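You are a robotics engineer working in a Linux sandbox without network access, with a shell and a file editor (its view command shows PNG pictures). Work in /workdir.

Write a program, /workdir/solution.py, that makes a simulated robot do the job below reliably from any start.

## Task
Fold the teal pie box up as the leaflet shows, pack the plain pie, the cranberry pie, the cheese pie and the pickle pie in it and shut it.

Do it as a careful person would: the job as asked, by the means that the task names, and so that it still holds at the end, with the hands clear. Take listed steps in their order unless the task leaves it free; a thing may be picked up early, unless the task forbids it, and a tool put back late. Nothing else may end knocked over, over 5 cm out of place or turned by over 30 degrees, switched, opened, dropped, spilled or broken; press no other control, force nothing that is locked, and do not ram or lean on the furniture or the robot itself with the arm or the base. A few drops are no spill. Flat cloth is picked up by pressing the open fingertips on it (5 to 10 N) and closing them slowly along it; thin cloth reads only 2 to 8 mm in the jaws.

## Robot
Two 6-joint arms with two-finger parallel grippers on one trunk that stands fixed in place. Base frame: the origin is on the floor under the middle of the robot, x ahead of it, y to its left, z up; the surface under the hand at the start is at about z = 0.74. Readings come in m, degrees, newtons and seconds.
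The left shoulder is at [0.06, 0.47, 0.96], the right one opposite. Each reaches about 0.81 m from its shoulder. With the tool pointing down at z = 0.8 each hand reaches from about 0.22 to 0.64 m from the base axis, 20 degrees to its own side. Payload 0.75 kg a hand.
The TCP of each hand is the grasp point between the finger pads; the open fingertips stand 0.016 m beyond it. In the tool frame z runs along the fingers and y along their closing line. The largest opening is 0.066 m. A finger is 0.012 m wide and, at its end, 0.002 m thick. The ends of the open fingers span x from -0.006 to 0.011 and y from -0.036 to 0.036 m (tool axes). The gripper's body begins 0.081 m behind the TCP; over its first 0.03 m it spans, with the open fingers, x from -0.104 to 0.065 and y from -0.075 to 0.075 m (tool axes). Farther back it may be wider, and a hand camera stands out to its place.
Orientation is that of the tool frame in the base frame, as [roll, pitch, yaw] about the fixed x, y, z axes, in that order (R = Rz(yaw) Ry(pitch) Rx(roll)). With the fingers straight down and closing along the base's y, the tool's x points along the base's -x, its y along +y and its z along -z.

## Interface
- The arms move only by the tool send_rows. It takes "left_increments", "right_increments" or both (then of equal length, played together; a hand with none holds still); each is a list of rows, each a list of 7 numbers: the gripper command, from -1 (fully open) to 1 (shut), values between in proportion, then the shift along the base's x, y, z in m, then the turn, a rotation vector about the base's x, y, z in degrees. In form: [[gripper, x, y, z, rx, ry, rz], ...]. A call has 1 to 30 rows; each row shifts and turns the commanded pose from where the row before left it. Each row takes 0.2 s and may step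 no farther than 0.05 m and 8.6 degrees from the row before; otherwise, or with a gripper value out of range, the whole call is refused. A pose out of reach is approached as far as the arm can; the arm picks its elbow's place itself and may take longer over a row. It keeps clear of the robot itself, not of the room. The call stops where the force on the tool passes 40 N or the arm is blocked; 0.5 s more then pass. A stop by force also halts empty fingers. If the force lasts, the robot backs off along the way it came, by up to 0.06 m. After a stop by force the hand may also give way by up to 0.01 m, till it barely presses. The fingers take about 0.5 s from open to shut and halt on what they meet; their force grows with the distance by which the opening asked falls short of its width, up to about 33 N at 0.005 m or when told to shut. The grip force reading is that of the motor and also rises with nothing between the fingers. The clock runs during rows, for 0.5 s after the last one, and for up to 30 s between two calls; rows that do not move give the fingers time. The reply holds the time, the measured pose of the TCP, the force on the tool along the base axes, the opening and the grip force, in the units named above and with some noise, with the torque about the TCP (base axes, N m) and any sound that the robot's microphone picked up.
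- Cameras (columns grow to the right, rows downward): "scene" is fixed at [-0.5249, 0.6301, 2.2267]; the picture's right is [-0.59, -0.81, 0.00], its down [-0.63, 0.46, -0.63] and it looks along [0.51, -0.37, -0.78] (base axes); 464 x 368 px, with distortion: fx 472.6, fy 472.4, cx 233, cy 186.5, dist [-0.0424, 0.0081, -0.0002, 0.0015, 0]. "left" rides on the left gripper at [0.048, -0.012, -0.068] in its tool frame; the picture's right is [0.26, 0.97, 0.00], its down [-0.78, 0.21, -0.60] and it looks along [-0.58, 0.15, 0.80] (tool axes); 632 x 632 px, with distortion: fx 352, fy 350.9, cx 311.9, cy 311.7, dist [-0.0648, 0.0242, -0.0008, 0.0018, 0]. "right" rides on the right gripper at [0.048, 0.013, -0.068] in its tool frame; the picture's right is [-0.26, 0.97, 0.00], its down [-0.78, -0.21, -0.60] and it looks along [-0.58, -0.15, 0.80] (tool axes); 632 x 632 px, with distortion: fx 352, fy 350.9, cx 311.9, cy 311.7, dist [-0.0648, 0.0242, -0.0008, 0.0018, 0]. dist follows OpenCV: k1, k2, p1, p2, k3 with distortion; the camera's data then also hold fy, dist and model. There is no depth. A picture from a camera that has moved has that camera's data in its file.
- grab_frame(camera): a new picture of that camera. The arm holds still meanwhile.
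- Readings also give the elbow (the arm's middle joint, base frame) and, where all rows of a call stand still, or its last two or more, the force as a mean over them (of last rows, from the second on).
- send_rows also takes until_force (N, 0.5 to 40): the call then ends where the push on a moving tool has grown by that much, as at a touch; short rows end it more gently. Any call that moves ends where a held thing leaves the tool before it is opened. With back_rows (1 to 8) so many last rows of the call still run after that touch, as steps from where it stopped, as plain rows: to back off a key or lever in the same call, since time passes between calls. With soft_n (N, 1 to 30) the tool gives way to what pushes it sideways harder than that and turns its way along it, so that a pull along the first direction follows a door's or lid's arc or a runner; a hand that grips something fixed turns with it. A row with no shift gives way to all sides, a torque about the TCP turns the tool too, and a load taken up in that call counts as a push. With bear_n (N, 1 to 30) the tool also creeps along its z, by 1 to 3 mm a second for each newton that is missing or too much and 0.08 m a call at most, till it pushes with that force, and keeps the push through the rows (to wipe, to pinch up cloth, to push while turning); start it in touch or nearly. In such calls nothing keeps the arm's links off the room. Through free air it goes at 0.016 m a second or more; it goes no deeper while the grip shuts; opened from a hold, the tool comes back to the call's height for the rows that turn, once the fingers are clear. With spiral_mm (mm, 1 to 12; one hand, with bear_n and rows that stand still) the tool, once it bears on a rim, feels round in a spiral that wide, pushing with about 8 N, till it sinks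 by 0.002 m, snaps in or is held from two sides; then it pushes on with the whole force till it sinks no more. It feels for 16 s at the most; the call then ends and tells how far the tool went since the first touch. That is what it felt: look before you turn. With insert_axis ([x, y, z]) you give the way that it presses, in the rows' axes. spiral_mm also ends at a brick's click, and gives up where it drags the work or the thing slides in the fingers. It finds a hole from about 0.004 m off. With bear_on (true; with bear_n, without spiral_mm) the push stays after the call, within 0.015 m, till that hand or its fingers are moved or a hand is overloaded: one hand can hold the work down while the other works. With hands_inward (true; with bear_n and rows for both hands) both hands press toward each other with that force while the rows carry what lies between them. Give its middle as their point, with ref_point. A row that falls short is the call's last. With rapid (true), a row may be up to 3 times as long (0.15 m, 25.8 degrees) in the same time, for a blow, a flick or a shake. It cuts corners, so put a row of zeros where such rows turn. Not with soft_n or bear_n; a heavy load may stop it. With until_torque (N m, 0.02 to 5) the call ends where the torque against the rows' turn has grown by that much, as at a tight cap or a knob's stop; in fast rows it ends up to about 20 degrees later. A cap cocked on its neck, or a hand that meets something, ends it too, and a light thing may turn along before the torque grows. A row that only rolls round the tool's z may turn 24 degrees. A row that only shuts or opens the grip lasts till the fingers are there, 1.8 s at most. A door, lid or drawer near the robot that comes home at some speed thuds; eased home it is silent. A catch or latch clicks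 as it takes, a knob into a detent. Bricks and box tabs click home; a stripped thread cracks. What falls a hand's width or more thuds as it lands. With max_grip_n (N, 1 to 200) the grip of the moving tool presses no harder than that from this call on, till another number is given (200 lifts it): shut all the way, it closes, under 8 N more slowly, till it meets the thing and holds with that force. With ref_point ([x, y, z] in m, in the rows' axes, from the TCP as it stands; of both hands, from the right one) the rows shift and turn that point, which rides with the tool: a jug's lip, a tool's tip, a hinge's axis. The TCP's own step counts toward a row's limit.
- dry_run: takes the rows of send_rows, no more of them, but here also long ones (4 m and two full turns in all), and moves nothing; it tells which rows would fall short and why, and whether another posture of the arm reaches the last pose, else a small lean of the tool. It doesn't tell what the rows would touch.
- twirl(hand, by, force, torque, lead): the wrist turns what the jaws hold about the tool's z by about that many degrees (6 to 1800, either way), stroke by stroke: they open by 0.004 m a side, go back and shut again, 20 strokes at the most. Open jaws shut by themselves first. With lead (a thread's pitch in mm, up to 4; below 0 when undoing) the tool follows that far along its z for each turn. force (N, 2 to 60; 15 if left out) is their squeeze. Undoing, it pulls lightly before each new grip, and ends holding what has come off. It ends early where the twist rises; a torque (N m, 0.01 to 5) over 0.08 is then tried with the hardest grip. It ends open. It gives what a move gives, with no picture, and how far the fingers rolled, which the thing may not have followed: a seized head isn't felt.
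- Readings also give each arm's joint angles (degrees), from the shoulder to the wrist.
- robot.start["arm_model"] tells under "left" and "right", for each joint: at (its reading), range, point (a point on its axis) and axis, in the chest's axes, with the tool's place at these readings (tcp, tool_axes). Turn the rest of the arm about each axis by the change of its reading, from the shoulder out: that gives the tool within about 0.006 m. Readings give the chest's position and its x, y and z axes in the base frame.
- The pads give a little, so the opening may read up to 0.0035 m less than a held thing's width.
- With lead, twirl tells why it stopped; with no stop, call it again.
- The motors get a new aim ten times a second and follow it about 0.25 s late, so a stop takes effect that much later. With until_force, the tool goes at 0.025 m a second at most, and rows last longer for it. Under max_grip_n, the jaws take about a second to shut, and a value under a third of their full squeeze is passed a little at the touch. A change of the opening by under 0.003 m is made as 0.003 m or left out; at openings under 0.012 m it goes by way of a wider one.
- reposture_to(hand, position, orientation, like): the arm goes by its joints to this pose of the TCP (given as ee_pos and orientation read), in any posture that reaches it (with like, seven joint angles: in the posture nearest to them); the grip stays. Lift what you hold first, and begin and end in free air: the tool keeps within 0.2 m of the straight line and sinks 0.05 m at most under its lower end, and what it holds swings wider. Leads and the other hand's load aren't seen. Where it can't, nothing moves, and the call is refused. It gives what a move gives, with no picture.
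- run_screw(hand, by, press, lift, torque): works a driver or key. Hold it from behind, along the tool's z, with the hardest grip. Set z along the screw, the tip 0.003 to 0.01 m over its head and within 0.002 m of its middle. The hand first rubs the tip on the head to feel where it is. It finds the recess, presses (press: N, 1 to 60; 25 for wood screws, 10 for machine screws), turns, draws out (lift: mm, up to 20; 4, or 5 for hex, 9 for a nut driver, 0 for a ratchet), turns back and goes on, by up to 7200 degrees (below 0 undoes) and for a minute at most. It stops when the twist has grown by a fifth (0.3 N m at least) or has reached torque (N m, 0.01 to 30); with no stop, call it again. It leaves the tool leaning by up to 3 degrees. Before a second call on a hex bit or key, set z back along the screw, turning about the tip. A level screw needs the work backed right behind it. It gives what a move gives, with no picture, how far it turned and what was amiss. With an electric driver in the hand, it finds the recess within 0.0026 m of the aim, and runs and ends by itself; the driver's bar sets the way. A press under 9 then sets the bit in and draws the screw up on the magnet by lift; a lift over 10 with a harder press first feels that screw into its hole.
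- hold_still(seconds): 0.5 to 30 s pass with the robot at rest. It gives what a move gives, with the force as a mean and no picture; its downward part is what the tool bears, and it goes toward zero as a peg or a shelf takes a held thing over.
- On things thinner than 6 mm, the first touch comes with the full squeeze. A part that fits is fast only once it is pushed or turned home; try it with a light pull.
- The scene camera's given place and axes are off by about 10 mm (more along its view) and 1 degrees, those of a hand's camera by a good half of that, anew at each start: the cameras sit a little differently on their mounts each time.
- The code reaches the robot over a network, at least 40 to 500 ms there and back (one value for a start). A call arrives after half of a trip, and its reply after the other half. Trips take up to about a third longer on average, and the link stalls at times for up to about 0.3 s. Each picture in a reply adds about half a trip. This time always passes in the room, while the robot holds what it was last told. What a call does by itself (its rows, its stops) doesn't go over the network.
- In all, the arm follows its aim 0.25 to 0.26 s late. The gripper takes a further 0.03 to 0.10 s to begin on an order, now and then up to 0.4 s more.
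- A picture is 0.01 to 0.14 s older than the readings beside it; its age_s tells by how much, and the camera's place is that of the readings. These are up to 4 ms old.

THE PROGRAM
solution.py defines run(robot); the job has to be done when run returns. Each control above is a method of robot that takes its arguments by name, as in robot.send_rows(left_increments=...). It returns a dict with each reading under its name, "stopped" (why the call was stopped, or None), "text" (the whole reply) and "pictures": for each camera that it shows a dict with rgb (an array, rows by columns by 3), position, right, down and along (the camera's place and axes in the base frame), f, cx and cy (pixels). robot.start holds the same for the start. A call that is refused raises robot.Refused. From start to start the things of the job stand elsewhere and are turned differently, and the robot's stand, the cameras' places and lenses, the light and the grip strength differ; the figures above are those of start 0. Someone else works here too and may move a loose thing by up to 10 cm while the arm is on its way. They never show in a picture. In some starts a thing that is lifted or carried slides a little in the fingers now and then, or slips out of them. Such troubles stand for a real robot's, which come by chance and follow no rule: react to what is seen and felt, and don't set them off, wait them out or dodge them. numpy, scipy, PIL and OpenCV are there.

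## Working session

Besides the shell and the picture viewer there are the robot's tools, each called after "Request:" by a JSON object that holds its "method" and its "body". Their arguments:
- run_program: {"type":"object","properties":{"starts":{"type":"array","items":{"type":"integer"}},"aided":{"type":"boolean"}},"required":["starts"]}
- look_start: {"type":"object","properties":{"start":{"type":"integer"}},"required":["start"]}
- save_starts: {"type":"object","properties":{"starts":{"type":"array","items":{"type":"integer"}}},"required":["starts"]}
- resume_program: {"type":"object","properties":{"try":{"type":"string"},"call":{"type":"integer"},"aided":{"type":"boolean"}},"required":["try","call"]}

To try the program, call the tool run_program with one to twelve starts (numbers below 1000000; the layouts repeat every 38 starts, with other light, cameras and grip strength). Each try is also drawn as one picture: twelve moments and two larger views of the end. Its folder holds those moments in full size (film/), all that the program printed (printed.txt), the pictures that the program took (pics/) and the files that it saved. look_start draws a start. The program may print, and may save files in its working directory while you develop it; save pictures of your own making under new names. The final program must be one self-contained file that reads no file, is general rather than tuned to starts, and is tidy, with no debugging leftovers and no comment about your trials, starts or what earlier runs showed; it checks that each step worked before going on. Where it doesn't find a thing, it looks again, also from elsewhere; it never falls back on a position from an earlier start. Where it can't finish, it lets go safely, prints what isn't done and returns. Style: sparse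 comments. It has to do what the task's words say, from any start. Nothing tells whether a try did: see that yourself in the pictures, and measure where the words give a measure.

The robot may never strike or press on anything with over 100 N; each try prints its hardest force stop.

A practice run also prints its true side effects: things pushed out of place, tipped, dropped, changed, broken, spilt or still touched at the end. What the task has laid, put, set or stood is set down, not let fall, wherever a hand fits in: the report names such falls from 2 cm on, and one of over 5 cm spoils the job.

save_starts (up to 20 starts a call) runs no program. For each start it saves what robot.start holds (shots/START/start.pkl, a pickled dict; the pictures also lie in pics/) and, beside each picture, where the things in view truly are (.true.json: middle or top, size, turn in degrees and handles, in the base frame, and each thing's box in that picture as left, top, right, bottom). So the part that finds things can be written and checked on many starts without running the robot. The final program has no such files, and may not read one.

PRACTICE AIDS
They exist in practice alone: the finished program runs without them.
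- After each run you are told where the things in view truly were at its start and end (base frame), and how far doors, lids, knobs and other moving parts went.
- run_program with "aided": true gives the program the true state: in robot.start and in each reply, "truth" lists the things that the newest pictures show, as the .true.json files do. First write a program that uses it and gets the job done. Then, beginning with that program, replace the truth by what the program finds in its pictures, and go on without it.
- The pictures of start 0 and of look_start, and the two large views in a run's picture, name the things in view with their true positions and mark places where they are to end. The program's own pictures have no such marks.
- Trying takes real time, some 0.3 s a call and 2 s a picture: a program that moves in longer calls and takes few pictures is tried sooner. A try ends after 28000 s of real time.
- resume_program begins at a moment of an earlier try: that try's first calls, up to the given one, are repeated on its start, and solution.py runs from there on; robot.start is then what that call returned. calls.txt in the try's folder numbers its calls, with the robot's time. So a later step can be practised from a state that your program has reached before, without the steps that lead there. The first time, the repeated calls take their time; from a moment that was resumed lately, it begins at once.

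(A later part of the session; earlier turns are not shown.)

```bash
cd /workdir && cat src/38_room.py src/40_rig.py src/50_survey.py
```

```text
# ---------------------------------------------------------------- keeping clear

def chains(hand, Q):
    """The frames of the joints and of the TCP for many sets of joint angles at once."""
    Q = np.atleast_2d(Q)
    T, frames = np.tile(pose(SHOULDER[hand]), (len(Q), 1, 1)), []
    for j, (link, axis) in enumerate(zip(LINKS, JOINT_AXES)):
        a, b = (0, 1) if axis[2] else (2, 0)
        step = np.tile(pose(link), (len(Q), 1, 1))
        step[:, a, a] = step[:, b, b] = cos(Q[:, j])
        step[:, b, a], step[:, a, b] = sin(Q[:, j]), -sin(Q[:, j])
        T = T @ step
        frames.append(T)
    return np.stack(frames + [T @ pose(Z * FLANGE_TO_TCP)], 1)


def finger_points(opening, fingers=(-1, 1)):
    """Points on the fingers' hull, in the tool frame."""
    return np.array([(x, s * (opening / 2 + y), TIP_Z - d) for s in fingers for d in (0, 8, 17, 27, 38, 50, 63, 78)
                     for x in (-1.7 - 0.362 * d, 7.9 + 0.206 * d) for y in (0, TIP_THICK + 0.425 * min(d, 63))])


# frame, centre and radius of the balls that stand for the arm
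BALLS = [(1, (0, 0, z), 42) for z in (0, 75, 150, 225, 300)] + [(2, (0, 0, z), 38) for z in (0, 55, 110, 165, 220, 260, 300)] + [
    (6, (0, 0, -165), 36), (6, (0, 0, -128), 38), (6, (-80, 0, -108), 26), (6, (-48, 0, -122), 24), (6, (44, 0, -98), 23),
    (6, (48, 0, -74), 12)] + [(6, (0, y, -101), 21) for y in (-57, -29, 0, 29, 57)] + [
    (6, (x, y, -86), 5) for x in (-14, 14) for y in (-73, 73)] + [
    (6, (x, y, -88), 5) for x in (-99, -65, 62) for y in (-18, 18)]
BALL_FRAME, BALL_CENTRE, BALL_RADIUS = (np.array(c) for c in zip(*BALLS))


def body(hand, Q, opening):
    """Centres and radii of the balls and finger points for each set of true joint angles."""
    tips = finger_points(opening)
    F = chains(hand, Q)[:, np.r_[BALL_FRAME, [6] * len(tips)]]
    return np.einsum("nkij,kj->nki", F[..., :3, :3], np.vstack([BALL_CENTRE, tips])) + F[..., :3, 3], \
        np.r_[BALL_RADIUS, np.zeros(len(tips))]


def block(T, low, high):
    """An obstacle: a box between two corners in the frame T."""
    low, high = vec(*low), vec(*high)
    return inv(T @ pose((low + high) / 2)), (high - low) / 2


def panel_blocks(carton, skip=()):
    return [block(T, (*outline.min(0), -CARD / 2), (*outline.max(0), CARD / 2))
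            for (name, T), outline in zip(carton.frames().items(), OUTLINES) if name not in skip and name[:3] != "tab"]


def gap_to_blocks(P, radius, blocks):
    gap = np.full(P.shape[:-1], np.inf)
    for T, half in blocks:
        d = np.abs(apply(T, P)) - half
        gap = np.minimum(gap, np.linalg.norm(np.maximum(d, 0), axis=-1) + np.minimum(d.max(-1), 0))
    return gap - radius


def gap_between(P, radius, others, other_radius):
    d2 = (P * P).sum(-1)[..., None] + (others * others).sum(-1) - 2 * P @ others.T
    return (np.sqrt(np.maximum(d2, 0)) - other_radius).min(-1) - radius


PLATFORM = block(np.eye(4), (-400, -700, 0), (177, 700, 840))
# ---------------------------------------------------------------- the arms

FRICTION, LOAD_FRICTION = vec(0.15, 0.21, 0.26, 0.2, 0.17, 0.18), vec(0, 0.08, 0.065, 0, 0, 0)
SAG = vec(0, 0.146, 0.143, 0.6, 0.4, 0)
STIFFNESS = vec(1.05, 6.0, 4.5, 0.8, 1.4, 0.4)  # N m a degree
NO_FORCE = np.zeros(3)
MASSES = ((1, vec(20, 0, 200), 0.8), (2, vec(0, 0, 120), 0.4), (3, vec(0, 0, 60), 0.4), (4, vec(0, 0, 50), 0.2),
          (5, vec(-10, 0, -10), 0.6))
ARM_SD = np.r_[1.0, 1.0, 1.0, 2.5, 2.5, 2.5, 0.12, 0.2, 0.4, 0.4]


def gravity_torque(hand, q):
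    """What the arm's weight puts on joints 2 to 5, in N m."""
    frames = chain(hand, q)
    torque = np.zeros(6)
    for link, centre, mass in MASSES:
        p = apply(frames[link], centre)
        for j in range(1, link + 1):
            r, axis = p - frames[j][:3, 3], frames[j][:3, :3] @ JOINT_AXES[j]
            torque[j] += mass * 9.81e-3 * (r[0] * axis[1] - r[1] * axis[0])
    return torque[1:5]


def lead(hand, q, lean):
    """How far the command has to be ahead of the joints, given the way (-1 to 1) each one last moved."""
    load = np.r_[0, gravity_torque(hand, q), 0]
    return lean * (FRICTION + LOAD_FRICTION * np.abs(load)) - SAG * load


def joint_error(errors, torque):
    return errors[:6] + np.r_[0, errors[6:] * torque, 0]


def fingertip(opening, finger=0):
    """The end of a finger's pad (finger 1 or -1) or the point midway between the two (0), in the tool frame."""
    return vec(TIP_X, finger * opening / 2, TIP_Z)


class Arm:
    """One arm: its readings, its command and what is known of its errors. Poses are true ones unless called read."""

    def __init__(self, hand, reply):
        self.hand = hand
        self.errors, self.mount = np.zeros(10), NOMINAL_MOUNT[hand]
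        self.update(reply)
        self.aimed, self.lean, self.strain, self.grip, self.push = self.joints, np.zeros(6), np.zeros(6), MAX_OPEN, NO_FORCE
        self.command = self.joints + 0.75 * lead(hand, self.joints, 0)

    def update(self, reply):
        h = self.hand
        self.read = pose(np.asarray(reply[h + "_ee_pos"]) * 1000,
                         Rotation.from_euler("xyz", reply[h + "_orientation"], degrees=True).as_matrix())
        self.joints = inverse(h, self.read, np.delete(reply[h + "_joint angles"], 2) * JOINT_SIGN[h])
        self.opening = reply[h + "_grip_width"] * 1000
        self.force = np.asarray(reply[h + "_force"], float)

    def error_at(self, q):
        return joint_error(self.errors, gravity_torque(self.hand, q))

    def pose_at(self, q):
        return forward(self.hand, q + self.error_at(q))

    def joints_for(self, T, near=None):
        q = inverse(self.hand, T, near)
        return q - self.error_at(q)

    @property
    def T(self):
        return self.pose_at(self.joints)

    @property
    def goal(self):
        return self.pose_at(self.aimed)

    def tip(self, finger=0):
        return apply(self.T, fingertip(self.opening, finger))

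    def row(self, q, grip, push):
        """The next row towards joint angles q, leading each joint by its friction, its sag and the push it is to give."""
        strain = jacobian(self.hand, q)[:3].T @ push / 1000 / STIFFNESS
        self.lean = np.clip(self.lean + (q - self.aimed + 0.25 * (strain - self.strain)) / 0.06, -1, 1)
        A = forward(self.hand, self.command)
        self.aimed, self.grip, self.push, self.strain = q, grip, push, strain
        self.command = q + lead(self.hand, q, self.lean) + strain
        B = forward(self.hand, self.command)
        return [float(v) for v in (np.clip(1 - 2 * grip / MAX_OPEN, -1, 1), *(B[:3, 3] - A[:3, 3]) / 1000,
                                   *rotvec(B[:3, :3] @ A[:3, :3].T))]

    def recount(self, gain):
        """In free air: corrects what is believed of the command by where the joints came to rest."""
        self.command = self.command + gain * (self.joints - self.aimed)


class Rig:
    """Both arms and the cameras."""

    def __init__(self, robot):
        self.robot = robot
        self.arms = {h: Arm(h, robot.start) for h in HANDS}
        self.heard = ""

    def __getitem__(self, hand):
        return self.arms[hand]

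    def take(self, reply):
        for arm in self.arms.values():
            arm.update(reply)
        self.heard += " ".join(line for line in reply["text"].splitlines() if "sound" in line or "heard" in line)
        if reply["stopped"]:
            for arm in self.arms.values():
                arm.command, arm.aimed, arm.lean = arm.joints + lead(arm.hand, arm.joints, 0), arm.joints, np.zeros(6)
            raise Trouble(f"the move was stopped: {reply['stopped']}")

    def play(self, tracks, **options):
        """Plays lists of (joint angles, opening, push), one item a row, on one or both arms."""
        count = max(map(len, tracks.values()))
        tracks = {h: t + t[-1:] * (count - len(t)) for h, t in tracks.items()}
        for first in range(0, count, 30):
            rows = {h + "_increments": [self[h].row(*item) for item in t[first:first + 30]] for h, t in tracks.items()}
            self.take(self.robot.send_rows(**rows, **options))

    def track(self, hand, stops, grip=None, step=6.0, turn=3.0):
        """Rows along straight lines through the stops, each a pose or a pose and a push (N)."""
        arm = self[hand]
        grip = arm.grip if grip is None else grip
        A, F, q, track = arm.goal @ pose(Z * TIP_Z), arm.push, arm.aimed, []
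        for stop in stops:
            B, G = stop if isinstance(stop, tuple) else (stop, NO_FORCE)
            B = B @ pose(Z * TIP_Z)
            count = int(np.ceil(max(np.linalg.norm((B - A)[:3, 3]) / step, np.linalg.norm(rotvec(B @ inv(A))) / turn,
                                    np.linalg.norm(G - F) / 5, 1e-3)))
            for t in np.arange(1, count + 1) / count:
                q = arm.joints_for(blend(A, B, t) @ pose(-Z * TIP_Z), q)
                track.append((q, grip, F + (G - F) * t))
            A, F = B, G
        return track

    def swing(self, hand, stations, grip=None, step=4.0):
        """Rows along straight lines in joint space."""
        arm = self[hand]
        grip = arm.grip if grip is None else grip
        a, track = arm.aimed, []
        for b in stations:
            far = np.linalg.norm(forward(hand, b)[:3, 3] - forward(hand, a)[:3, 3])
            turn = np.linalg.norm(rotvec(forward(hand, b) @ inv(forward(hand, a))))
            count = int(np.ceil(max(np.abs((b - a) * [1.3, 1.3, 1, 0.7, 0.8, 0.7]).max(), far / 7, turn * 0.7, 1e-3) / step))
            track += [(a + (b - a) * k / count, grip, NO_FORCE) for k in range(1, count + 1)]
            a = b
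        before = track[-2][0] if len(track) > 1 else arm.aimed
        return track[:-1] + [(before + (a - before) * t, grip, NO_FORCE) for t in (0.6, 0.9, 1)]

    def move(self, hand, poses, grip=None, step=6.0, turn=3.0, **options):
        self.play({hand: self.track(hand, poses, grip, step, turn)}, **options)

    def grip(self, hand, opening, rows=2, **options):
        self.play({hand: [(self[hand].aimed, opening, self[hand].push)] * rows}, **options)

    def look(self, camera):
        view = View(self.robot.grab_frame(camera=camera)["pictures"][camera])
        if camera in HANDS:
            view.T = self[camera].T @ self[camera].mount
        return view


def solve_arms(sightings, mounts, carton):
    """Joint errors, camera mounts and the blank's place that best explain the sightings (hand, joints, pose, covariance)."""
    floor = np.diag(vec(0.4, 0.4, 0.4, 0.07, 0.07, 0.07) ** 2)
    torques = [gravity_torque(h, q) for h, q, _, _ in sightings]
    roots = [np.linalg.cholesky(np.linalg.inv(cov + floor)).T for _, _, _, cov in sightings]

    def parts(x):
        arms = {h: (x[16 * i:16 * i + 10], x[16 * i + 10:16 * i + 16]) for i, h in enumerate(HANDS)}
        return arms, pose(carton.T[:3, 3] + [x[32], x[33], 0], rot(Z * x[34]) @ carton.T[:3, :3])

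    def misses(x):
        arms, B = parts(x)
        out = []
        for (h, q, relative, _), torque, root in zip(sightings, torques, roots):
            seen, told = B @ relative, forward(h, q + joint_error(arms[h][0], torque)) @ mounted(h, arms[h][1])
            out.append(root @ np.r_[seen[:3, 3] - told[:3, 3], rotvec(seen[:3, :3] @ told[:3, :3].T)])
        priors = [np.r_[arms[h][0] / ARM_SD, np.linalg.cholesky(mounts[h][1]).T @ (arms[h][1] - mounts[h][0])] for h in HANDS]
        return np.concatenate(out + priors + [x[32:] / 100])

    x = np.r_[np.zeros(10), mounts["left"][0], np.zeros(10), mounts["right"][0], 0, 0, 0]
    n = 6 * len(sightings)
    for attempt in range(6):
        r = misses(x)
        J = np.stack([(misses(x + 1e-3 * e) - r) / 1e-3 for e in np.eye(len(x))], 1)
        w = np.ones(len(r))
        if attempt > 1:
            w[:n] = np.repeat(1 / (1 + (r[:n].reshape(-1, 6) ** 2).sum(1) / 30), 6)
        x -= np.linalg.solve(J.T @ (J * w[:, None]), J.T @ (w * r))
    arms, B = parts(x)
    return arms, Carton(B[0, 3], B[1, 3], atan(B[1, 0], B[0, 0])), np.linalg.norm(misses(x)[:n].reshape(-1, 6), axis=1)
# ---------------------------------------------------------------- getting about

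PARK = vec(0, -25, 108, 0, 80, 0)


class Cell(Rig):
    """The arms and what they know of the room."""

    def __init__(self, robot):
        super().__init__(robot)
        self.random = np.random.default_rng(0)
        self.box, self.fixtures = None, [PLATFORM]

    def other(self, hand):
        return HANDS[hand == "left"]

    def clearance(self, hand, Q, opening=None, blocks=None, partner=None):
        """For each set of joint readings, the least gap to the room, the carton and the other arm."""
        arm, mate = self[hand], self[self.other(hand)]
        Q = np.atleast_2d(Q)
        P, radius = body(hand, Q + arm.error_at(Q[len(Q) // 2]), arm.grip if opening is None else opening)
        blocks = self.fixtures + panel_blocks(self.box) if blocks is None else blocks
        q = mate.aimed if partner is None else partner
        others, other_radius = body(mate.hand, q + mate.error_at(q), mate.grip)
        gap = np.minimum(gap_to_blocks(P[:, 2:], radius[2:], blocks), P[:, 2:, 2] - radius[2:] - TABLE).min(1)
        return np.minimum(gap, gap_between(P, radius, others[0], other_radius).min(1) - 15)

    def route(self, hand, goal, margin=25.0):
        """Stations in joint space that lead to the goal in free air."""
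        start = self[hand].aimed
        ends = self.clearance(hand, [start, goal])
        tcp = chains(hand, [start, goal])[:, 6, :3, 3]

        def free(a, b):
            Q = np.linspace(a, b, int(np.abs(b - a).max() / 1.5) + 3)
            away = np.linalg.norm(chains(hand, Q)[:, 6, None, :3, 3] - tcp, axis=-1)
            need = np.minimum(margin, (ends - 2 + 0.15 * away).min(1))
            return all((self.clearance(hand, Q[k::3]) >= need[k::3]).all() for k in range(3))

        if free(start, goal):
            return [goal]
        arm = self[hand]
        trees = [[(start, [start])], [(goal, [goal])]]
        for attempt in range(400):
            grown, rest = trees[attempt % 2], trees[1 - attempt % 2]
            q, path = grown[self.random.integers(len(grown))]
            lift = self.random.normal([0, 0, 50], [20, 20, 30] if attempt < 40 else 50)
            if attempt < 12 or self.random.random() < 0.6:
                new = arm.joints_for(pose(lift) @ arm.pose_at(q) @ pose(-Z * self.random.uniform(0, 60)), q)
            else:
                new = q + (PARK - q) * self.random.random(6) * 0.6
            if joint_margin(new) < min(1, joint_margin(q)) or not free(q, new):
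                continue
            grown.append((new, path + [new]))
            for q, tail in sorted(rest, key=lambda node: np.abs(node[0] - new).max())[:2]:
                if free(new, q):
                    path = (path + [new] + tail[::-1])[::-1 if attempt % 2 else 1]
                    stations, i = [], 0
                    while i < len(path) - 1:
                        i = next((j for j in range(len(path) - 1, i + 1, -1) if free(path[i], path[j])), i + 1)
                        stations.append(path[i])
                    return stations
        raise Trouble(f"no free way for the {hand} arm")

    def go(self, hand, goal, grip=None, margin=25.0):
        self.play({hand: self.swing(hand, self.route(hand, goal, margin), grip)})

    def park(self, hand):
        self.go(hand, PARK)

    def viewpoints(self, hand, count):
        """Joint angles from which the hand's camera sees the blank, chosen to tell the most about the arm's errors."""
        arm, options = self[hand], []
        outward = atan(*(self.box.T[:3, 3] - SHOULDER[hand])[1::-1])
        for _ in range(4000):
            spin = self.random.uniform(-180, 180)
            R = aim(slant(outward + self.random.normal(0, 70), self.random.uniform(0, 55)), vec(cos(spin), sin(spin), 0))
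            sight = R @ unit(vec(-0.3, 0, 0.95))
            target = self.box.at(self.random.uniform(-50, 50), self.random.uniform(-90, 130), 0)
            T = pose(target - sight * self.random.uniform(190, 330) - R @ arm.mount[:3, 3], R)
            q = inverse(hand, T)
            if sight[2] < -0.6 and joint_margin(q) > 8 and abs(q[5]) < 140 and abs(q[3]) < 80 and q[4] > 20:
                options.append(q)
            if len(options) >= 150:
                break
        options = np.array(options).reshape(-1, 6)
        options = list(options[self.clearance(hand, options, partner=PARK) > 55])
        effects = []
        for q in options:
            J = np.radians(jacobian(hand, q)) / vec(1, 1, 1, 0.004, 0.004, 0.004)[:, None]
            effects.append(np.c_[J, J[:, 1:5] * gravity_torque(hand, q)])
        cov, chosen = np.diag(ARM_SD ** 2), []
        for _ in range(count):
            gains = [cov @ E.T @ np.linalg.solve(E @ cov @ E.T + np.eye(6), E @ cov) for E in effects]
            spread = sum(E[:3].T @ E[:3] for E in effects)
            best = int(np.argmax([np.trace(G @ spread) * all(q is not p for p in chosen) for G, q in zip(gains, options)]))
            cov = cov - gains[best]
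            chosen.append(options[best])
        tour = [arm.aimed]
        while chosen:
            tour.append(chosen.pop(int(np.argmin([np.abs(q - tour[-1]).max() for q in chosen]))))
        return tour[1:]

    def survey(self):
        """Finds the blank and, from pictures of it, the errors of both arms."""
        first = {name: View(picture) for name, picture in self.robot.start["pictures"].items()}
        guess = blank_guesses(sum(table_map(v) for v in first.values()), np.arange(-180, 180, 4.0), 1)[0]
        self.box = Carton(*guess[1:])
        self.fixtures = [PLATFORM, block(np.eye(4), (500, -700, 0), (900, 700, 1000))]
        sightings, mounts = [], {}
        for hand in HANDS:
            views = [first[hand]]
            for q in self.viewpoints(hand, 6):
                self.go(hand, q, margin=45)
                views.append(self.look(hand))
                seen = sight_blank(views[-1], self.box.yaw + np.arange(-12, 13, 4.0))
                if seen:
                    relative, carton, info = seen
                    sightings.append((hand, self[hand].joints, relative, info["cov"][-6:, -6:]))
            mounts[hand] = fit_mount(hand, views)
            self.go(hand, PARK, margin=45)
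        arms, self.box, misses = solve_arms(sightings, mounts, self.box)
        for hand, (errors, mount) in arms.items():
            self[hand].errors, self[hand].mount = errors, mounted(hand, mount)
        self.fixtures = [PLATFORM]
        return misses
```

```bash
cd /workdir && cat src/30_vision.py src/35_find.py dev/devlog.py dev/exp/util.py dev/exp/e2.py dev/lib.py dev/build.py dev/mont.py
```

```text
# ---------------------------------------------------------------- pictures

class View:
    """An undistorted picture with the camera's pose."""

    def __init__(self, picture):
        rgb = np.ascontiguousarray(picture["rgb"][..., :3])
        self.f, self.c = vec(picture["f"], picture.get("fy", picture["f"])), vec(picture["cx"], picture["cy"])
        K = np.array([[self.f[0], 0, self.c[0]], [0, self.f[1], self.c[1]], [0, 0, 1]])
        self.rgb = cv2.undistort(rgb, K, np.asarray(picture.get("dist", np.zeros(5)), float))
        axes = np.stack([picture["right"], picture["down"], picture["along"]], 1)
        self.T = pose(np.asarray(picture["position"]) * 1000, Rotation.from_matrix(axes).as_matrix())
        smooth = cv2.GaussianBlur(self.rgb.astype(np.float32), (0, 0), 0.7)
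        grey = smooth.mean(-1)
        plain = (grey > np.percentile(grey, 70)) & (np.ptp(smooth, axis=-1) < 0.25 * grey) & (grey < 250)
        if plain.sum() > 3000:
            white = np.median(smooth[plain], 0)
            smooth *= white.mean() / white
        self.colour = smooth
        self.grey = smooth.mean(-1)
        self.red = smooth[..., 0]
        self.teal = ((smooth[..., 1] + smooth[..., 2]) / 2 - smooth[..., 0]) / (self.grey + 12)

    def project(self, P, T=None):
        p = apply(inv(self.T if T is None else T), P)
        return p[..., :2] / np.maximum(p[..., 2:], 1e-3) * self.f + self.c

    def rays(self, u, T=None):
        u = np.asarray(u, float)
        d = np.concatenate([(u - self.c) / self.f, np.ones_like(u[..., :1])], -1)
        return unit(d @ (self.T if T is None else T)[:3, :3].T)

    def on_plane(self, u, z):
        d = self.rays(u)
        return self.T[:3, 3] + d * ((z - self.T[2, 3]) / d[..., 2:])

    def inside(self, u, margin=3):
        return ((u > margin) & (u < vec(*self.grey.shape[::-1]) - 1 - margin)).all(-1)


def sample(image, u):
    return map_coordinates(image, [u[..., 1], u[..., 0]], order=1, mode="nearest")


def visible_edges(view, T, frames):
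    """The carton's edge points that a camera at T sees: place, pixel, outward normal, panel and what lies behind."""
    F = frames[EDGE_OWNER]
    P = np.einsum("nij,nj->ni", F[:, :3, :3], EDGE_POINTS) + F[:, :3, 3]
    out, up = np.einsum("nij,nj->ni", F[:, :3, :3], EDGE_NORMALS), F[:, :3, 2]
    ray = P - T[:3, 3]
    across = unit(np.cross(ray, np.cross(up, out)))
    across *= np.where((across * out).sum(1) < 0, -1, 1)[:, None]
    P = P + up * (np.sign((across * up).sum(1)) * CARD / 2)[:, None]
    u = view.project(P, T)
    keep = view.inside(u, 8) & (ray @ T[:3, 2] > 25)
    P, u, across, owner, tangent = P[keep], u[keep], across[keep], EDGE_OWNER[keep], np.cross(up, out)[keep]
    t = unit(view.project(P + tangent, T) - u)
    n = t[:, ::-1] * [1, -1]
    n *= np.sign(((view.project(P + across, T) - u) * n).sum(1))[:, None]
    depth = np.linalg.norm(P - T[:3, 3], axis=1)
    near, far = (first_hit(frames, T[:3, 3], view.rays(u + n * k, T))[0] for k in (2.5, 7))
    own = first_hit(frames, T[:3, 3], view.rays(u - n, T))[0]
    keep = (own > depth - 8) & (near > depth + 8) & (np.isinf(near) == np.isinf(far)) & (far > depth + 8)
    return P[keep], u[keep], n[keep], owner[keep], np.isinf(near[keep])


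def find_edges(view, u, n, free, reach):
    """How many pixels along its normal each edge really lies, and how far that is to be trusted."""
    k = np.arange(-reach - 5, reach + 5.01, 0.5)
    S = u[:, None] + n[:, None] * k[None, :, None]
    red, teal, grey = sample(view.red, S), sample(view.teal, S), sample(view.grey, S)
    seen = view.inside(S, 4)
    seen = seen[:, :-20] & seen[:, 20:]
    rise = (red[:, 11:-9] - red[:, 9:-11]) / (red[:, 16:-4] + 20)
    card_within = np.maximum(teal[:, :-20], teal[:, 5:-15]) > 0.28
    outer = rise * (card_within & (teal[:, 18:-2] < 0.16) & (red[:, 17:-3] > 1.4 * red[:, 4:-16] + 5) & (red[:, 17:-3] > 60))
    step = np.abs(grey[:, 11:-9] - grey[:, 9:-11]) / (grey[:, 10:-10] + 20)
    inner = 2 * step * (card_within & (teal[:, 18:-2] > 0.28))
    strength = np.where(free[:, None], outer, inner)
    score = strength * seen / (1 + (k[10:-10] / (reach + 2)) ** 2)
    j = score.argmax(1)
    i = np.arange(len(j))
    found = (score[i, j] > 0.06) & (j > 0) & (j < score.shape[1] - 1)
    j = np.clip(j, 1, score.shape[1] - 2)
    a, b, c = (np.where(free[:, None], rise, step)[i, j + d] for d in (-1, 0, 1))
    offset = k[10:-10][j] + 0.5 * np.clip(0.5 * (a - c) / np.minimum(a - 2 * b + c, -1e-6), -1, 1)
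    return offset, found * np.where(free, 1.0, 0.2)


def fit_carton(views, carton, camera_sd=(3.0, 1.0), place_sd=(5.0, 3.0), angle_sd=None, reaches=(24, 16, 10, 6, 4, 3, 3)):
    """Fits the carton, and each camera's pose, to the edges in the pictures. Returns the carton, the poses and details."""
    angle_sd = angle_sd or {}
    sd = np.r_[place_sd[0], place_sd[0], place_sd[1], [angle_sd.get(c, 0.05) for c in CREASES],
               np.tile(np.repeat(camera_sd, 3), len(views))]
    m = 3 + len(CREASES)
    x = np.zeros(len(sd))

    def state():
        c = carton.bent({name: carton.angles[name] + d for name, d in zip(CREASES, x[3:m])})
        c.T = pose(c.T[:3, 3] + [x[0], x[1], 0], rot(Z * x[2]) @ c.T[:3, :3])
        return c, [pose(v.T[:3, 3] + d[:3], rot(d[3:]) @ v.T[:3, :3]) for v, d in zip(views, x[m:].reshape(-1, 6))]

    for reach in reaches:
        now, cameras = state()
        by_name = now.frames()
        frames = np.array(list(by_name.values()))
        axes = np.array([by_name[c][:3, :3] @ PANELS[c][2] for c in CREASES])
        pivots = np.array([apply(by_name[c], vec(*PANELS[c][1], 0)) for c in CREASES])
        rows = []
        for i, (view, T) in enumerate(zip(views, cameras)):
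            P, u, n, owner, free = visible_edges(view, T, frames)
            offset, weight = find_edges(view, u, n, free, reach)
            p = apply(inv(T), P)
            g = n * view.f / p[:, 2:]
            g = np.c_[g, -(g * p[:, :2]).sum(1) / p[:, 2]] @ T[:3, :3].T
            J = np.zeros((len(P), len(x)))
            J[:, :2], J[:, 2] = g[:, :2], np.radians(np.cross(P - now.T[:3, 3], g)[:, 2])
            J[:, 3:m] = np.radians((np.cross(axes, P[:, None] - pivots) * g[:, None]).sum(-1)) * MOVED_BY[owner]
            J[:, m + 6 * i:m + 6 * i + 6] = -np.c_[g, np.radians(np.cross(P - T[:3, 3], g))]
            rows.append((J, offset, weight, owner, np.full(len(P), i)))
        J, offset, weight, owner, source = (np.concatenate(a) for a in zip(*rows))
        dx, scale = np.zeros(len(x)), 0.25 * reach + 0.3
        for width in (3 * scale, 1.5 * scale, scale, scale):
            w = weight / (1 + ((offset - J @ dx) / width) ** 2) ** 2 / (2.5 * scale) ** 2
            H = J.T @ (J * w[:, None]) + np.diag(sd ** -2.0)
            dx = np.linalg.solve(H, J.T @ (w * offset) - x / sd ** 2)
        x += dx
    good = (weight > 0) & (np.abs(offset - J @ dx) < 1.5)
    cov = np.linalg.inv(H)
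    now, cameras = state()
    return now, cameras, {
        "hits": int(good.sum()), "found": int((weight > 0).sum()), "cov": cov,
        "score": float((weight * good).sum()),
        "view_hits": np.bincount(source[good], minlength=len(views)),
        "panel_hits": dict(zip(NAMES, np.bincount(owner[good], minlength=len(NAMES)))),
        "angle_sd": dict(zip(CREASES, np.sqrt(np.diag(cov))[3:m])),
    }
# ---------------------------------------------------------------- finding the fingers and the blank

TIP_X, TIP_Z, TIP_WIDTH, TIP_THICK, MAX_OPEN = 3.1, 16.0, 9.6, 2.6, 66.0
NOMINAL_MOUNT = {"left": pose((47.3, -12.7, -67.6), rot((-31.15, -23.98, 72.44))),
                 "right": pose((47.3, 12.6, -67.2), rot((-25.66, -33.37, 100.8)))}
MOUNT_SD = vec(4.0, 4.0, 5.5, 0.4, 0.4, 0.4)


def _finger_lines():
    a, b = TIP_X - TIP_WIDTH / 2, TIP_X + TIP_WIDTH / 2
    lines = ((vec(b, 35.35, TIP_Z), vec(0.206, 0.425, -1), np.arange(2, 36, 2.0)),
             (vec(a, 32.73, TIP_Z), vec(-0.362, 0.101, -1), np.arange(2, 50, 2.0)),
             (vec(a, 32.73, TIP_Z), X, np.arange(1.5, 8.6, 0.5)))
    both = [((p + d * k) * [1, s, 1], d * [1, s, 1]) for s in (-1, 1) for p, d, ks in lines for k in ks]
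    return np.array([p for p, _ in both]), np.array([d for _, d in both])


FINGER_POINTS, FINGER_WAYS = _finger_lines()


def mounted(hand, d):
    return pose(NOMINAL_MOUNT[hand][:3, 3] + d[:3], rot(d[3:]) @ NOMINAL_MOUNT[hand][:3, :3])


def fit_mount(hand, views):
    """The camera's offset on its hand from the outline of the open fingers, with its information matrix."""
    P = FINGER_POINTS
    core = np.c_[P[:, 0] * 0 + TIP_X, np.sign(P[:, 1]) * (34 + (18 - P[:, 2]) * 0.25), P[:, 2] - 2]
    darkest = np.max([v.grey for v in views], 0)
    view = views[0]

    def outline(d):
        T = mounted(hand, d)
        u = view.project(P, T)
        n = unit(view.project(P + 0.1 * FINGER_WAYS, T) - u)[:, ::-1] * [1, -1]
        return u, n * np.sign(((u - view.project(core, T)) * n).sum(1))[:, None]

    shade, n = np.log(cv2.GaussianBlur(darkest, (0, 0), 2.5) + 10), outline(np.zeros(6))[1]
    steps = np.arange(-16, 16.1, 1.0)
    shifts = np.stack(np.meshgrid(steps, steps, steps[::2]), -1).reshape(-1, 3)
    u = view.project(P[::3] - shifts[:, None], NOMINAL_MOUNT[hand])
    contrast = np.minimum(sample(shade, u + 3 * n[::3]) - sample(shade, u - 3 * n[::3]), 0.8).mean(1)
    d = np.r_[shifts[contrast.argmax()], 0, 0, 0]
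    for reach in (8, 5, 3, 3):
        u, n = outline(d)
        k = np.arange(-reach - 4, reach + 4.01, 0.5)
        g = sample(darkest, u[:, None] + n[:, None] * k[None, :, None])
        rise = (g[:, 9:-7] - g[:, 7:-9]) * (g[:, :-16] < 0.6 * g[:, 16:])
        peak = rise * (rise > 0.6 * rise.max(1, keepdims=True))
        offset = (peak * k[8:-8]).sum(1) / (peak.sum(1) + 1e-6)
        found = (rise.max(1) > 8) & view.inside(u, 10)
        J = np.stack([((outline(d + 0.01 * e)[0] - u) * n).sum(1) / 0.01 for e in np.eye(6)], 1)
        step, scale = np.zeros(6), 0.15 * reach
        for _ in range(4):
            w = found / (1 + ((offset - J @ step) / scale) ** 2) / (3 * scale) ** 2
            H = J.T @ (J * w[:, None]) + np.diag(MOUNT_SD ** -2.0)
            step = np.linalg.solve(H, J.T @ (w * offset) - d / MOUNT_SD ** 2)
        d = d + step
    if (found & (np.abs(offset - J @ step) < 0.7)).mean() < 0.6:
        return np.zeros(6), np.diag(MOUNT_SD ** -2.0)
    return d, np.linalg.inv(np.linalg.inv(H) + np.diag(vec(0.2, 0.2, 0.4, 0.05, 0.05, 0.05) ** 2))


CELL = 5.0
GRID = np.stack(np.meshgrid(np.arange(-50, 850, CELL), np.arange(-500, 750, CELL), [TABLE + CARD], indexing="ij"), -1)[:, :, 0]


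def table_map(view):
    """The table seen from above: 1 where it is teal, -1 where it is bare, 0 where the picture does not tell."""
    u = view.project(GRID)
    seen = view.inside(u) & ((GRID - view.T[:3, 3]) @ view.T[:3, 2] > 30)
    teal, grey = sample(view.teal, u), sample(view.grey, u)
    bright = grey > 0.45 * np.percentile(view.grey, 90)
    return (seen * (((teal > 0.28) & (grey > 35)) * 1.0 - ((teal < 0.15) & bright))).astype(np.float32)


def blank_guesses(evidence, yaws, count):
    """The best places of the flat blank in a table map, as (score, x, y, yaw)."""
    half, found = 76, []
    for yaw in yaws:
        shape = np.zeros((2 * half + 1,) * 2, np.uint8)
        for outline in OUTLINES:
            corners = (outline - [0, 80]) @ rot(Z * yaw)[:2, :2].T / CELL + half
            cv2.fillPoly(shape, [np.round(corners[:, ::-1] * 8).astype(np.int32)], 1, shift=3)
        kernel = 2.0 * shape - cv2.dilate(shape, np.ones((9, 9), np.uint8))
        score = cv2.filter2D(evidence, -1, kernel.astype(np.float32), borderType=cv2.BORDER_CONSTANT)
        i = np.unravel_index(score.argmax(), score.shape)
        found.append((score[i], *(GRID[i] - rot(Z * yaw) @ vec(0, 80, 0))[:2], yaw))
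    best = []
    for guess in sorted(found, reverse=True):
        if all(abs(wrap(guess[3] - other[3])) > 20 for other in best):
            best.append(guess)
    return best[:count]


WIDE_SEARCH = (44, 34, 24, 16, 10, 6, 4, 3, 3)


def sight_blank(view, yaws, count=1):
    """The camera's pose relative to the flat blank, with the details of the fit; None if the blank is not made out."""
    fits = []
    for _, x, y, yaw in blank_guesses(table_map(view), yaws, count):
        carton, (T,), info = fit_carton([view], Carton(x, y, yaw), (15.0, 4.0), (0.01, 0.01), reaches=WIDE_SEARCH)
        fits.append((info["hits"], inv(carton.T) @ T, carton, info))
    hits, relative, carton, info = max(fits, key=lambda f: f[0])
    return (relative, carton, info) if hits > 70 and hits > 0.8 * info["found"] else None
import pickle as _pk, base64 as _b64
np.set_printoptions(precision=1, suppress=True, linewidth=200)
class Logged:
    def __init__(s, robot):
        s.robot, s.start, s.Refused, s.f, s.n, s.truth, s.note = robot, robot.start, robot.Refused, open('log.pkl', 'wb'), 0, {}, None
        s.put('start', {}, robot.start)
    def put(s, name, kw, r):
        for t in r.get('truth', []) or []: s.truth[t['name'].replace('teal pie box ', '')] = dict(t, n=s.n)
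        r = dict(r); r['pictures'] = {k: dict(c, rgb=cv2.imencode('.png', c['rgb'])[1].ravel()) for k, c in r.get('pictures', {}).items()}
        _pk.dump(dict(name=name, kw=kw, reply=r, n=s.n, note=s.note() if s.note else None), s.f); s.f.flush()
    def __getattr__(s, name):
        def call(**kw):
            r = getattr(s.robot, name)(**kw); s.n += 1; s.put(name, kw, r); return r
        return call
def _state(c):
    d={k:v for k,v in c.__dict__.items() if k not in ('robot','arms','box')}
    d['arms']={h:dict(c[h].__dict__) for h in HANDS}; d['box']=None if c.box is None else (c.box.T,dict(c.box.angles)); d['n']=c.robot.n; d['truth']=c.robot.truth
    return d
def ckpt(c,name):
    _pk.dump(_state(c),open(f'ck_{name}.pkl','wb')); print('CKPT',name,c.robot.n)
def begin(robot,cls=None):
    robot=Logged(robot); c=(cls or Cell)(robot)
    if RESUME:
        d=_pk.loads(_b64.b64decode(RESUME)); robot.n=d.pop('n'); robot.truth=d.pop('truth')
        for h,a in d.pop('arms').items(): c[h].__dict__.update(a)
        T,ang=d.pop('box'); c.box=Carton(0,0,0,ang); c.box.T=T; c.__dict__.update(d)
    robot.note=lambda:dict(box=None if c.box is None else (c.box.T.copy(),dict(c.box.angles)),**{h:dict(errors=c[h].errors,mount=c[h].mount,aimed=c[h].aimed,command=c[h].command) for h in HANDS})
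    return c
TNAME={'side-':'left side','side+':'right side','fear-':'left front ear','fear+':'right front ear','bear-':'left back ear','bear+':'right back ear','front':'front wall','ridge':'wall top','inner':'inner wall','back':'back wall','lid':'lid','wing-':'left lid wing','wing+':'right lid wing','flap':'lid flap'}
def tangles(c):
    t=c.robot.truth; n=c.robot.n
    b=t.get('teal pie box')
    return (f"box {np.array(b['centre'])*1000} yaw {b['yaw']} tilt {b['tilt']} " if b and b['n']==n else '')+' '.join(f"{k}={t[v]['now']:.0f}" for k,v in TNAME.items() if v in t and t[v]['n']==n and abs(t[v]['now'])>0.4)
FING={}
def show(c,tag,cam=None):
    if cam: c.look(cam)
    s=' | '.join(f"{h[0]} tip {apply(inv(c.box.T),c[h].tip(FING.get(h,0)))} lag {inv(c.box.T)[:3,:3]@apply(c[h].goal-c[h].T,Z*TIP_Z)} F {inv(c.box.T)[:3,:3]@c[h].force}" for h in HANDS if np.abs(c[h].aimed-PARK).max()>1)
    print(c.robot.n,tag,s,'||',tangles(c) if cam else '')
def hold_pose(c,hand,p,heading,tilt,spin,opening=0,finger=0):
    """p in box frame; heading/spin in box frame"""
    R=c.box.T[:3,:3]@aim(slant(heading,tilt),vec(cos(spin),sin(spin),0))
    return at_tip(c,R,p,opening,finger)
def at_tip(c,R,p,opening,finger):
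    t=R@fingertip(opening,finger)
    low=(finger_points(opening)@R.T)[:,2].min()
    P=c.box.at(*p)-t; P[2]=TABLE+p[2]-low
    return pose(P,R)
def up(T,d): return pose(Z*d)@T
def goto(c,hand,T,grip,margin=20):
    q=c[hand].joints_for(T); c[hand].grip=grip
    print(hand,'q',q,'margin',round(joint_margin(q),1),'clear',c.clearance(hand,q))
    c.go(hand,q,grip,margin)
def relook(c,hand,angle_sd=None,pr=True):
    v=c.look(hand)
    b,(T,),info=fit_carton([v],c.box,(1.0,0.2),(8.0,4.0),angle_sd,reaches=WIDE_SEARCH[1:])
    if pr: print('  relook',b.T[:2,3],round(b.yaw,1),'hits',info['hits'],info['found'],'cam',T[:3,3]-v.T[:3,3],{k:round(b.angles[k]) for k in (angle_sd or {})},'||',tangles(c))
    c.box=b
def tr(c,cam,tag=''):
    c.look(cam); print(c.robot.n,tag,'||',tangles(c))
def run(robot):
    c=begin(robot); W=c.box.way
    H=hold_pose(c,'right',(-45,20,CARD),80,25,0)
    goto(c,'right',up(H,25),0)
    c.move('right',[H,(H,W(0,0,-20))],step=4)
    O=40
    for k,(lean,pre,step) in enumerate([(l,p,3) for l in (0,8,-8,18) for p in (4,7,10)]):
        R=c.box.T[:3,:3]@rot(Y*lean)@rot(-X*42)@aim(-Z,-Y)
        f=1 if (R[:,1]@c.box.way(1,0,0))>0 else -1
        FING['left']=f
        P=lambda x,z: at_tip(c,R,(x,20,z),O,f)
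        if k==0: goto(c,'left',P(142,30),O)
        else: c.move('left',[P(126,20),P(126,4),(P(126,2),W(0,0,-2)),P(126,12),P(142,25)])
        relook(c,'left',pr=False)
        c.move('left',[P(138,0),(P(138,0),W(0,0,-3)),(P(131.5,0),W(-1,0,-2))],step=4)
        c.play({'left':c.track('left',[(P(131.5,0),W(-pre,0,-2))]),'right':c.track('right',[(H,W(pre*0.5,0,-20))])}); z0=apply(inv(c.box.T),c['left'].tip(f))
        arc=lambda A:[(P(86.5+45*cos(a),45*sin(a)),W(-pre*cos(a)-min(a/10,1.5)*sin(a),0,-pre*sin(a)+min(a/10,1.5)*cos(a))) for a in A]
        c.move('left',arc(range(0,31,5)),step=step); c.look('left')
        print(lean,pre,'start',z0,'end',apply(inv(c.box.T),c['left'].tip(f)),'lag',inv(c.box.T)[:3,:3]@apply(c['left'].goal-c['left'].T,Z*TIP_Z),tangles(c))
        T=c['left'].T
        c.play({'left':c.track('left',[T,pose(W(20,0,5))@T]),'right':c.track('right',[(H,W(0,0,-20))])})
import glob as _g, pickle, json, sys, os
for _f in sorted(_g.glob('/workdir/src/*.py')): exec(compile(open(_f).read(),_f,'exec'))
np.set_printoptions(precision=2,suppress=True,linewidth=170)
def lastrun(k=-1): return sorted(_g.glob('/workdir/runs/*'),key=lambda s:int(os.path.basename(s).split('_')[0]))[k]
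def rundir(n): return _g.glob(f'/workdir/runs/{int(n):03d}_*')[0]
def loadlog(d):
    out=[]
    with open(d+'/log.pkl','rb') as f:
        while True:
            try: out.append(pickle.load(f))
            except EOFError: break
    for e in out:
        for c in e['reply'].get('pictures',{}).values():
            if c['rgb'].ndim==1: c['rgb']=cv2.imdecode(c['rgb'],1)
    return out
def truth_of(s):
    T={}
    for cam in ['left','scene','right']:
        for t in json.load(open(f'/workdir/shots/{s}/pics/000_{cam}.true.json'))['things']: T[t['name']]=t
    return T
def rd(r,h): return pose(np.array(r[h+'_ee_pos'])*1000,Rotation.from_euler('xyz',r[h+'_orientation'],degrees=True).as_matrix())
def draw(view,carton,T=None,tag=''):
    T=view.T if T is None else T
    im=view.rgb[...,::-1].copy(); P,u,n,o,free=visible_edges(view,T,np.array(list(carton.frames().values())))
    for a,f in zip(u,free): cv2.circle(im,tuple(np.round(a*8).astype(int)),8,(0,0,255) if f else (0,255,255),-1,cv2.LINE_AA,3)
    cv2.putText(im,str(tag),(5,im.shape[0]-10),0,0.8,(0,255,255),2)
    return im
def montage(ims,cols,w,name='m'):
    ims=[cv2.resize(i,(w,int(w*i.shape[0]/i.shape[1])),interpolation=cv2.INTER_AREA if w<i.shape[1] else cv2.INTER_CUBIC) for i in ims]
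    H=max(i.shape[0] for i in ims); ims=[np.pad(i,((0,H-i.shape[0]),(0,0),(0,0))) for i in ims]
    while len(ims)%cols: ims.append(np.zeros_like(ims[0]))
    cv2.imwrite(f'/workdir/view/{name}.png',np.vstack([np.hstack(ims[i:i+cols]) for i in range(0,len(ims),cols)]))
TP=np.load('/workdir/dev/truepose.npy')*[1000,1000,180/np.pi]
"""build.py [EXP [RUN:CKPT]]"""
import sys, glob, base64, pickle
parts=[open(f).read() for f in sorted(glob.glob('/workdir/src/*.py'))]
if len(sys.argv)>1:
    res=''
    if len(sys.argv)>2:
        r,name=sys.argv[2].split(':'); f=glob.glob(f'/workdir/runs/{r if "_" in r else "%03d_"%int(r)}*/ck_{name}.pkl')[0]; b=open(f,'rb').read(); res=base64.b64encode(b).decode()
        print('resume',f,'call',pickle.loads(b)['n'])
    parts.append(f'RESUME="{res}"\n'+open('/workdir/dev/devlog.py').read()); parts.append(open('/workdir/dev/exp/util.py').read()); parts.append(open(f'/workdir/dev/exp/{sys.argv[1]}.py').read())
open('/workdir/solution.py','w').write('\n\n'.join(p.rstrip('\n')+'\n' for p in parts))
compile(open('/workdir/solution.py').read(),'solution.py','exec')
import cv2, sys, numpy as np, os
out=sys.argv[1]; cols=int(sys.argv[2]); w=int(sys.argv[3]); ims=[]
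for f in sys.argv[4:]:
    im=cv2.imread(f); im=cv2.resize(im,(w,int(w*im.shape[0]/im.shape[1])),interpolation=cv2.INTER_AREA if w<im.shape[1] else cv2.INTER_CUBIC)
    cv2.putText(im,os.path.basename(f)[:-4],(3,14),0,0.5,(0,0,255),1)
    ims.append(im)
H=max(i.shape[0] for i in ims); ims=[np.pad(i,((0,H-i.shape[0]),(0,0),(0,0))) for i in ims]
while len(ims)%cols: ims.append(np.zeros_like(ims[0]))
cv2.imwrite(f'/workdir/view/{out}.png',np.vstack([np.hstack(ims[i:i+cols]) for i in range(0,len(ims),cols)]))
```

```bash
cd /workdir && ls view | head -50; ls runs; python3 - <<'E'
import json
d=json.load(open('shots/27/pics/000_scene.true.json'))
print(json.dumps(d)[:3500])
E
```

```text
leaf.png
m.png
m2.png
ov_left.png
ov_right.png
ov_scene.png
002_start1
004_start18
005_start3
006_start18
007_start3
007_start6
008_start27
009_start27
010_start14
010_start27
010_start3
011_start27
012_start27
013_start27
014_start27
015_start27
016_start27
017_start27
018_start27
019_start27
{"time_s": 0.0, "things": [{"name": "teal pie box", "centre": [0.365, 0.06, 0.741], "size": [0.173, 0.183, 0.003], "yaw": -12.0, "tilt": 0, "foot_top_z": [0.74, 0.743], "box": [199, 186, 285, 248]}, {"name": "plain pie", "centre": [0.466, -0.345, 0.76], "size": [0.051, 0.051, 0.032], "yaw": 100.0, "tilt": 0, "foot_top_z": [0.744, 0.776], "box": [244, 124, 258, 138]}, {"name": "teal pie box inside", "top": [0.366, 0.062, 0.743], "size": [0.146, 0.146], "yaw": -12.0}, {"name": "cranberry pie", "centre": [0.45, -0.258, 0.76], "size": [0.051, 0.051, 0.032], "yaw": 140.0, "tilt": 0, "foot_top_z": [0.744, 0.776], "box": [241, 137, 256, 151]}, {"name": "cheese pie", "centre": [0.379, -0.36, 0.76], "size": [0.051, 0.051, 0.032], "yaw": -180.0, "tilt": 0, "foot_top_z": [0.744, 0.776], "box": [267, 126, 282, 140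]}, {"name": "pickle pie", "centre": [0.363, -0.274, 0.76], "size": [0.051, 0.051, 0.032], "yaw": -140.0, "tilt": 0, "foot_top_z": [0.744, 0.776], "box": [266, 139, 281, 154]}, {"name": "teal pie box left front ear", "centre": [0.235, -0.032, 0.741], "handles": [[0.24, -0.056, 0.741]], "moves": "turns", "axis": [-0.98, 0.2, 0.0], "pivot": [0.24, -0.004, 0.741], "now": -0.0, "shut_open": [90.0, 0.0], "box": [286, 194, 303, 211]}, {"name": "teal pie box left side", "centre": [0.258, 0.082, 0.741], "moves": "turns", "axis": [0.2, 0.98, 0.0], "pivot": [0.281, 0.078, 0.741], "now": 0.0, "shut_open": [90.0, 0.0], "box": [256, 206, 299, 254]}, {"name": "teal pie box front wall", "centre": [0.342, -0.052, 0.741], "moves": "turns", "axis": [-0.98, 0.2, 0.0], "pivot": [0.347, -0.029, 0.741], "now": -0.0, "shut_open": [90.0, 0.0], "box": [234, 177, 292, 205]}, {"name": "teal pie box wall top", "centre": [0.337, -0.077, 0.741], "moves": "turns", "axis": [-0.98, 0.2, 0.0], "pivot": [0.338, -0.073, 0.741], "now": 0.0, "shut_open": [90.0, 0.0], "box": [241, 177, 292, 195]}, {"name": "teal pie box inner wall", "centre": [0.332, -0.102, 0.741], "handles": [[0.329, -0.116, 0.741]], "moves": "turns", "axis": [-0.98, 0.2, 0.0], "pivot": [0.337, -0.08, 0.741], "now": 0.0, "shut_open": [90.0, 0.0], "box": [242, 171, 296, 194]}, {"name": "pie tray", "centre": [0.415, -0.309, 0.744], "size": [0.19, 0.19, 0.008], "yaw": 100.0, "tilt": 0, "foot_top_z": [0.74, 0.748], "box": [232, 127, 288, 160]}, {"name": "teal pie box right front ear", "centre": [0.449, -0.076, 0.741], "handles": [[0.44, -0.097, 0.741]], "moves": "turns", "axis": [-0.98, 0.2, 0.0], "pivot": [0.455, -0.048, 0.741], "now": -0.0, "shut_open": [90.0, 0.0], "box": [221, 173, 241, 186]}, {"name": "teal pie box left back ear", "centre":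 [0.281, 0.194, 0.741], "handles": [[0.294, 0.21, 0.741]], "moves": "turns", "axis": [0.98, -0.2, 0.0], "pivot": [0.275, 0.169, 0.741], "now": 0.0, "shut_open": [90.0, 0.0], "box": [247, 248, 272, 267]}, {"name": "teal pie box right side", "centre": [0.472, 0.039, 0.741], "moves": "turns", "axis": [-0.2, -0.98, 0.0], "pivot": [0.45, 0.043, 0.741], "now": 0.0, "shut_open": [90.0, 0.0], "box": [187, 181, 232, 223]}, {"name": "teal pie box back wall", "centre": [0.388, 0.172, 0.741], "moves": "turns", "axis": [0.98, -0.2, 0.0], "pivot": [0.384, 0.15, 0.741], "now": -0.0, "shut_open": [90.0, 0.0], "box": [189, 223, 256, 261]}]}
```

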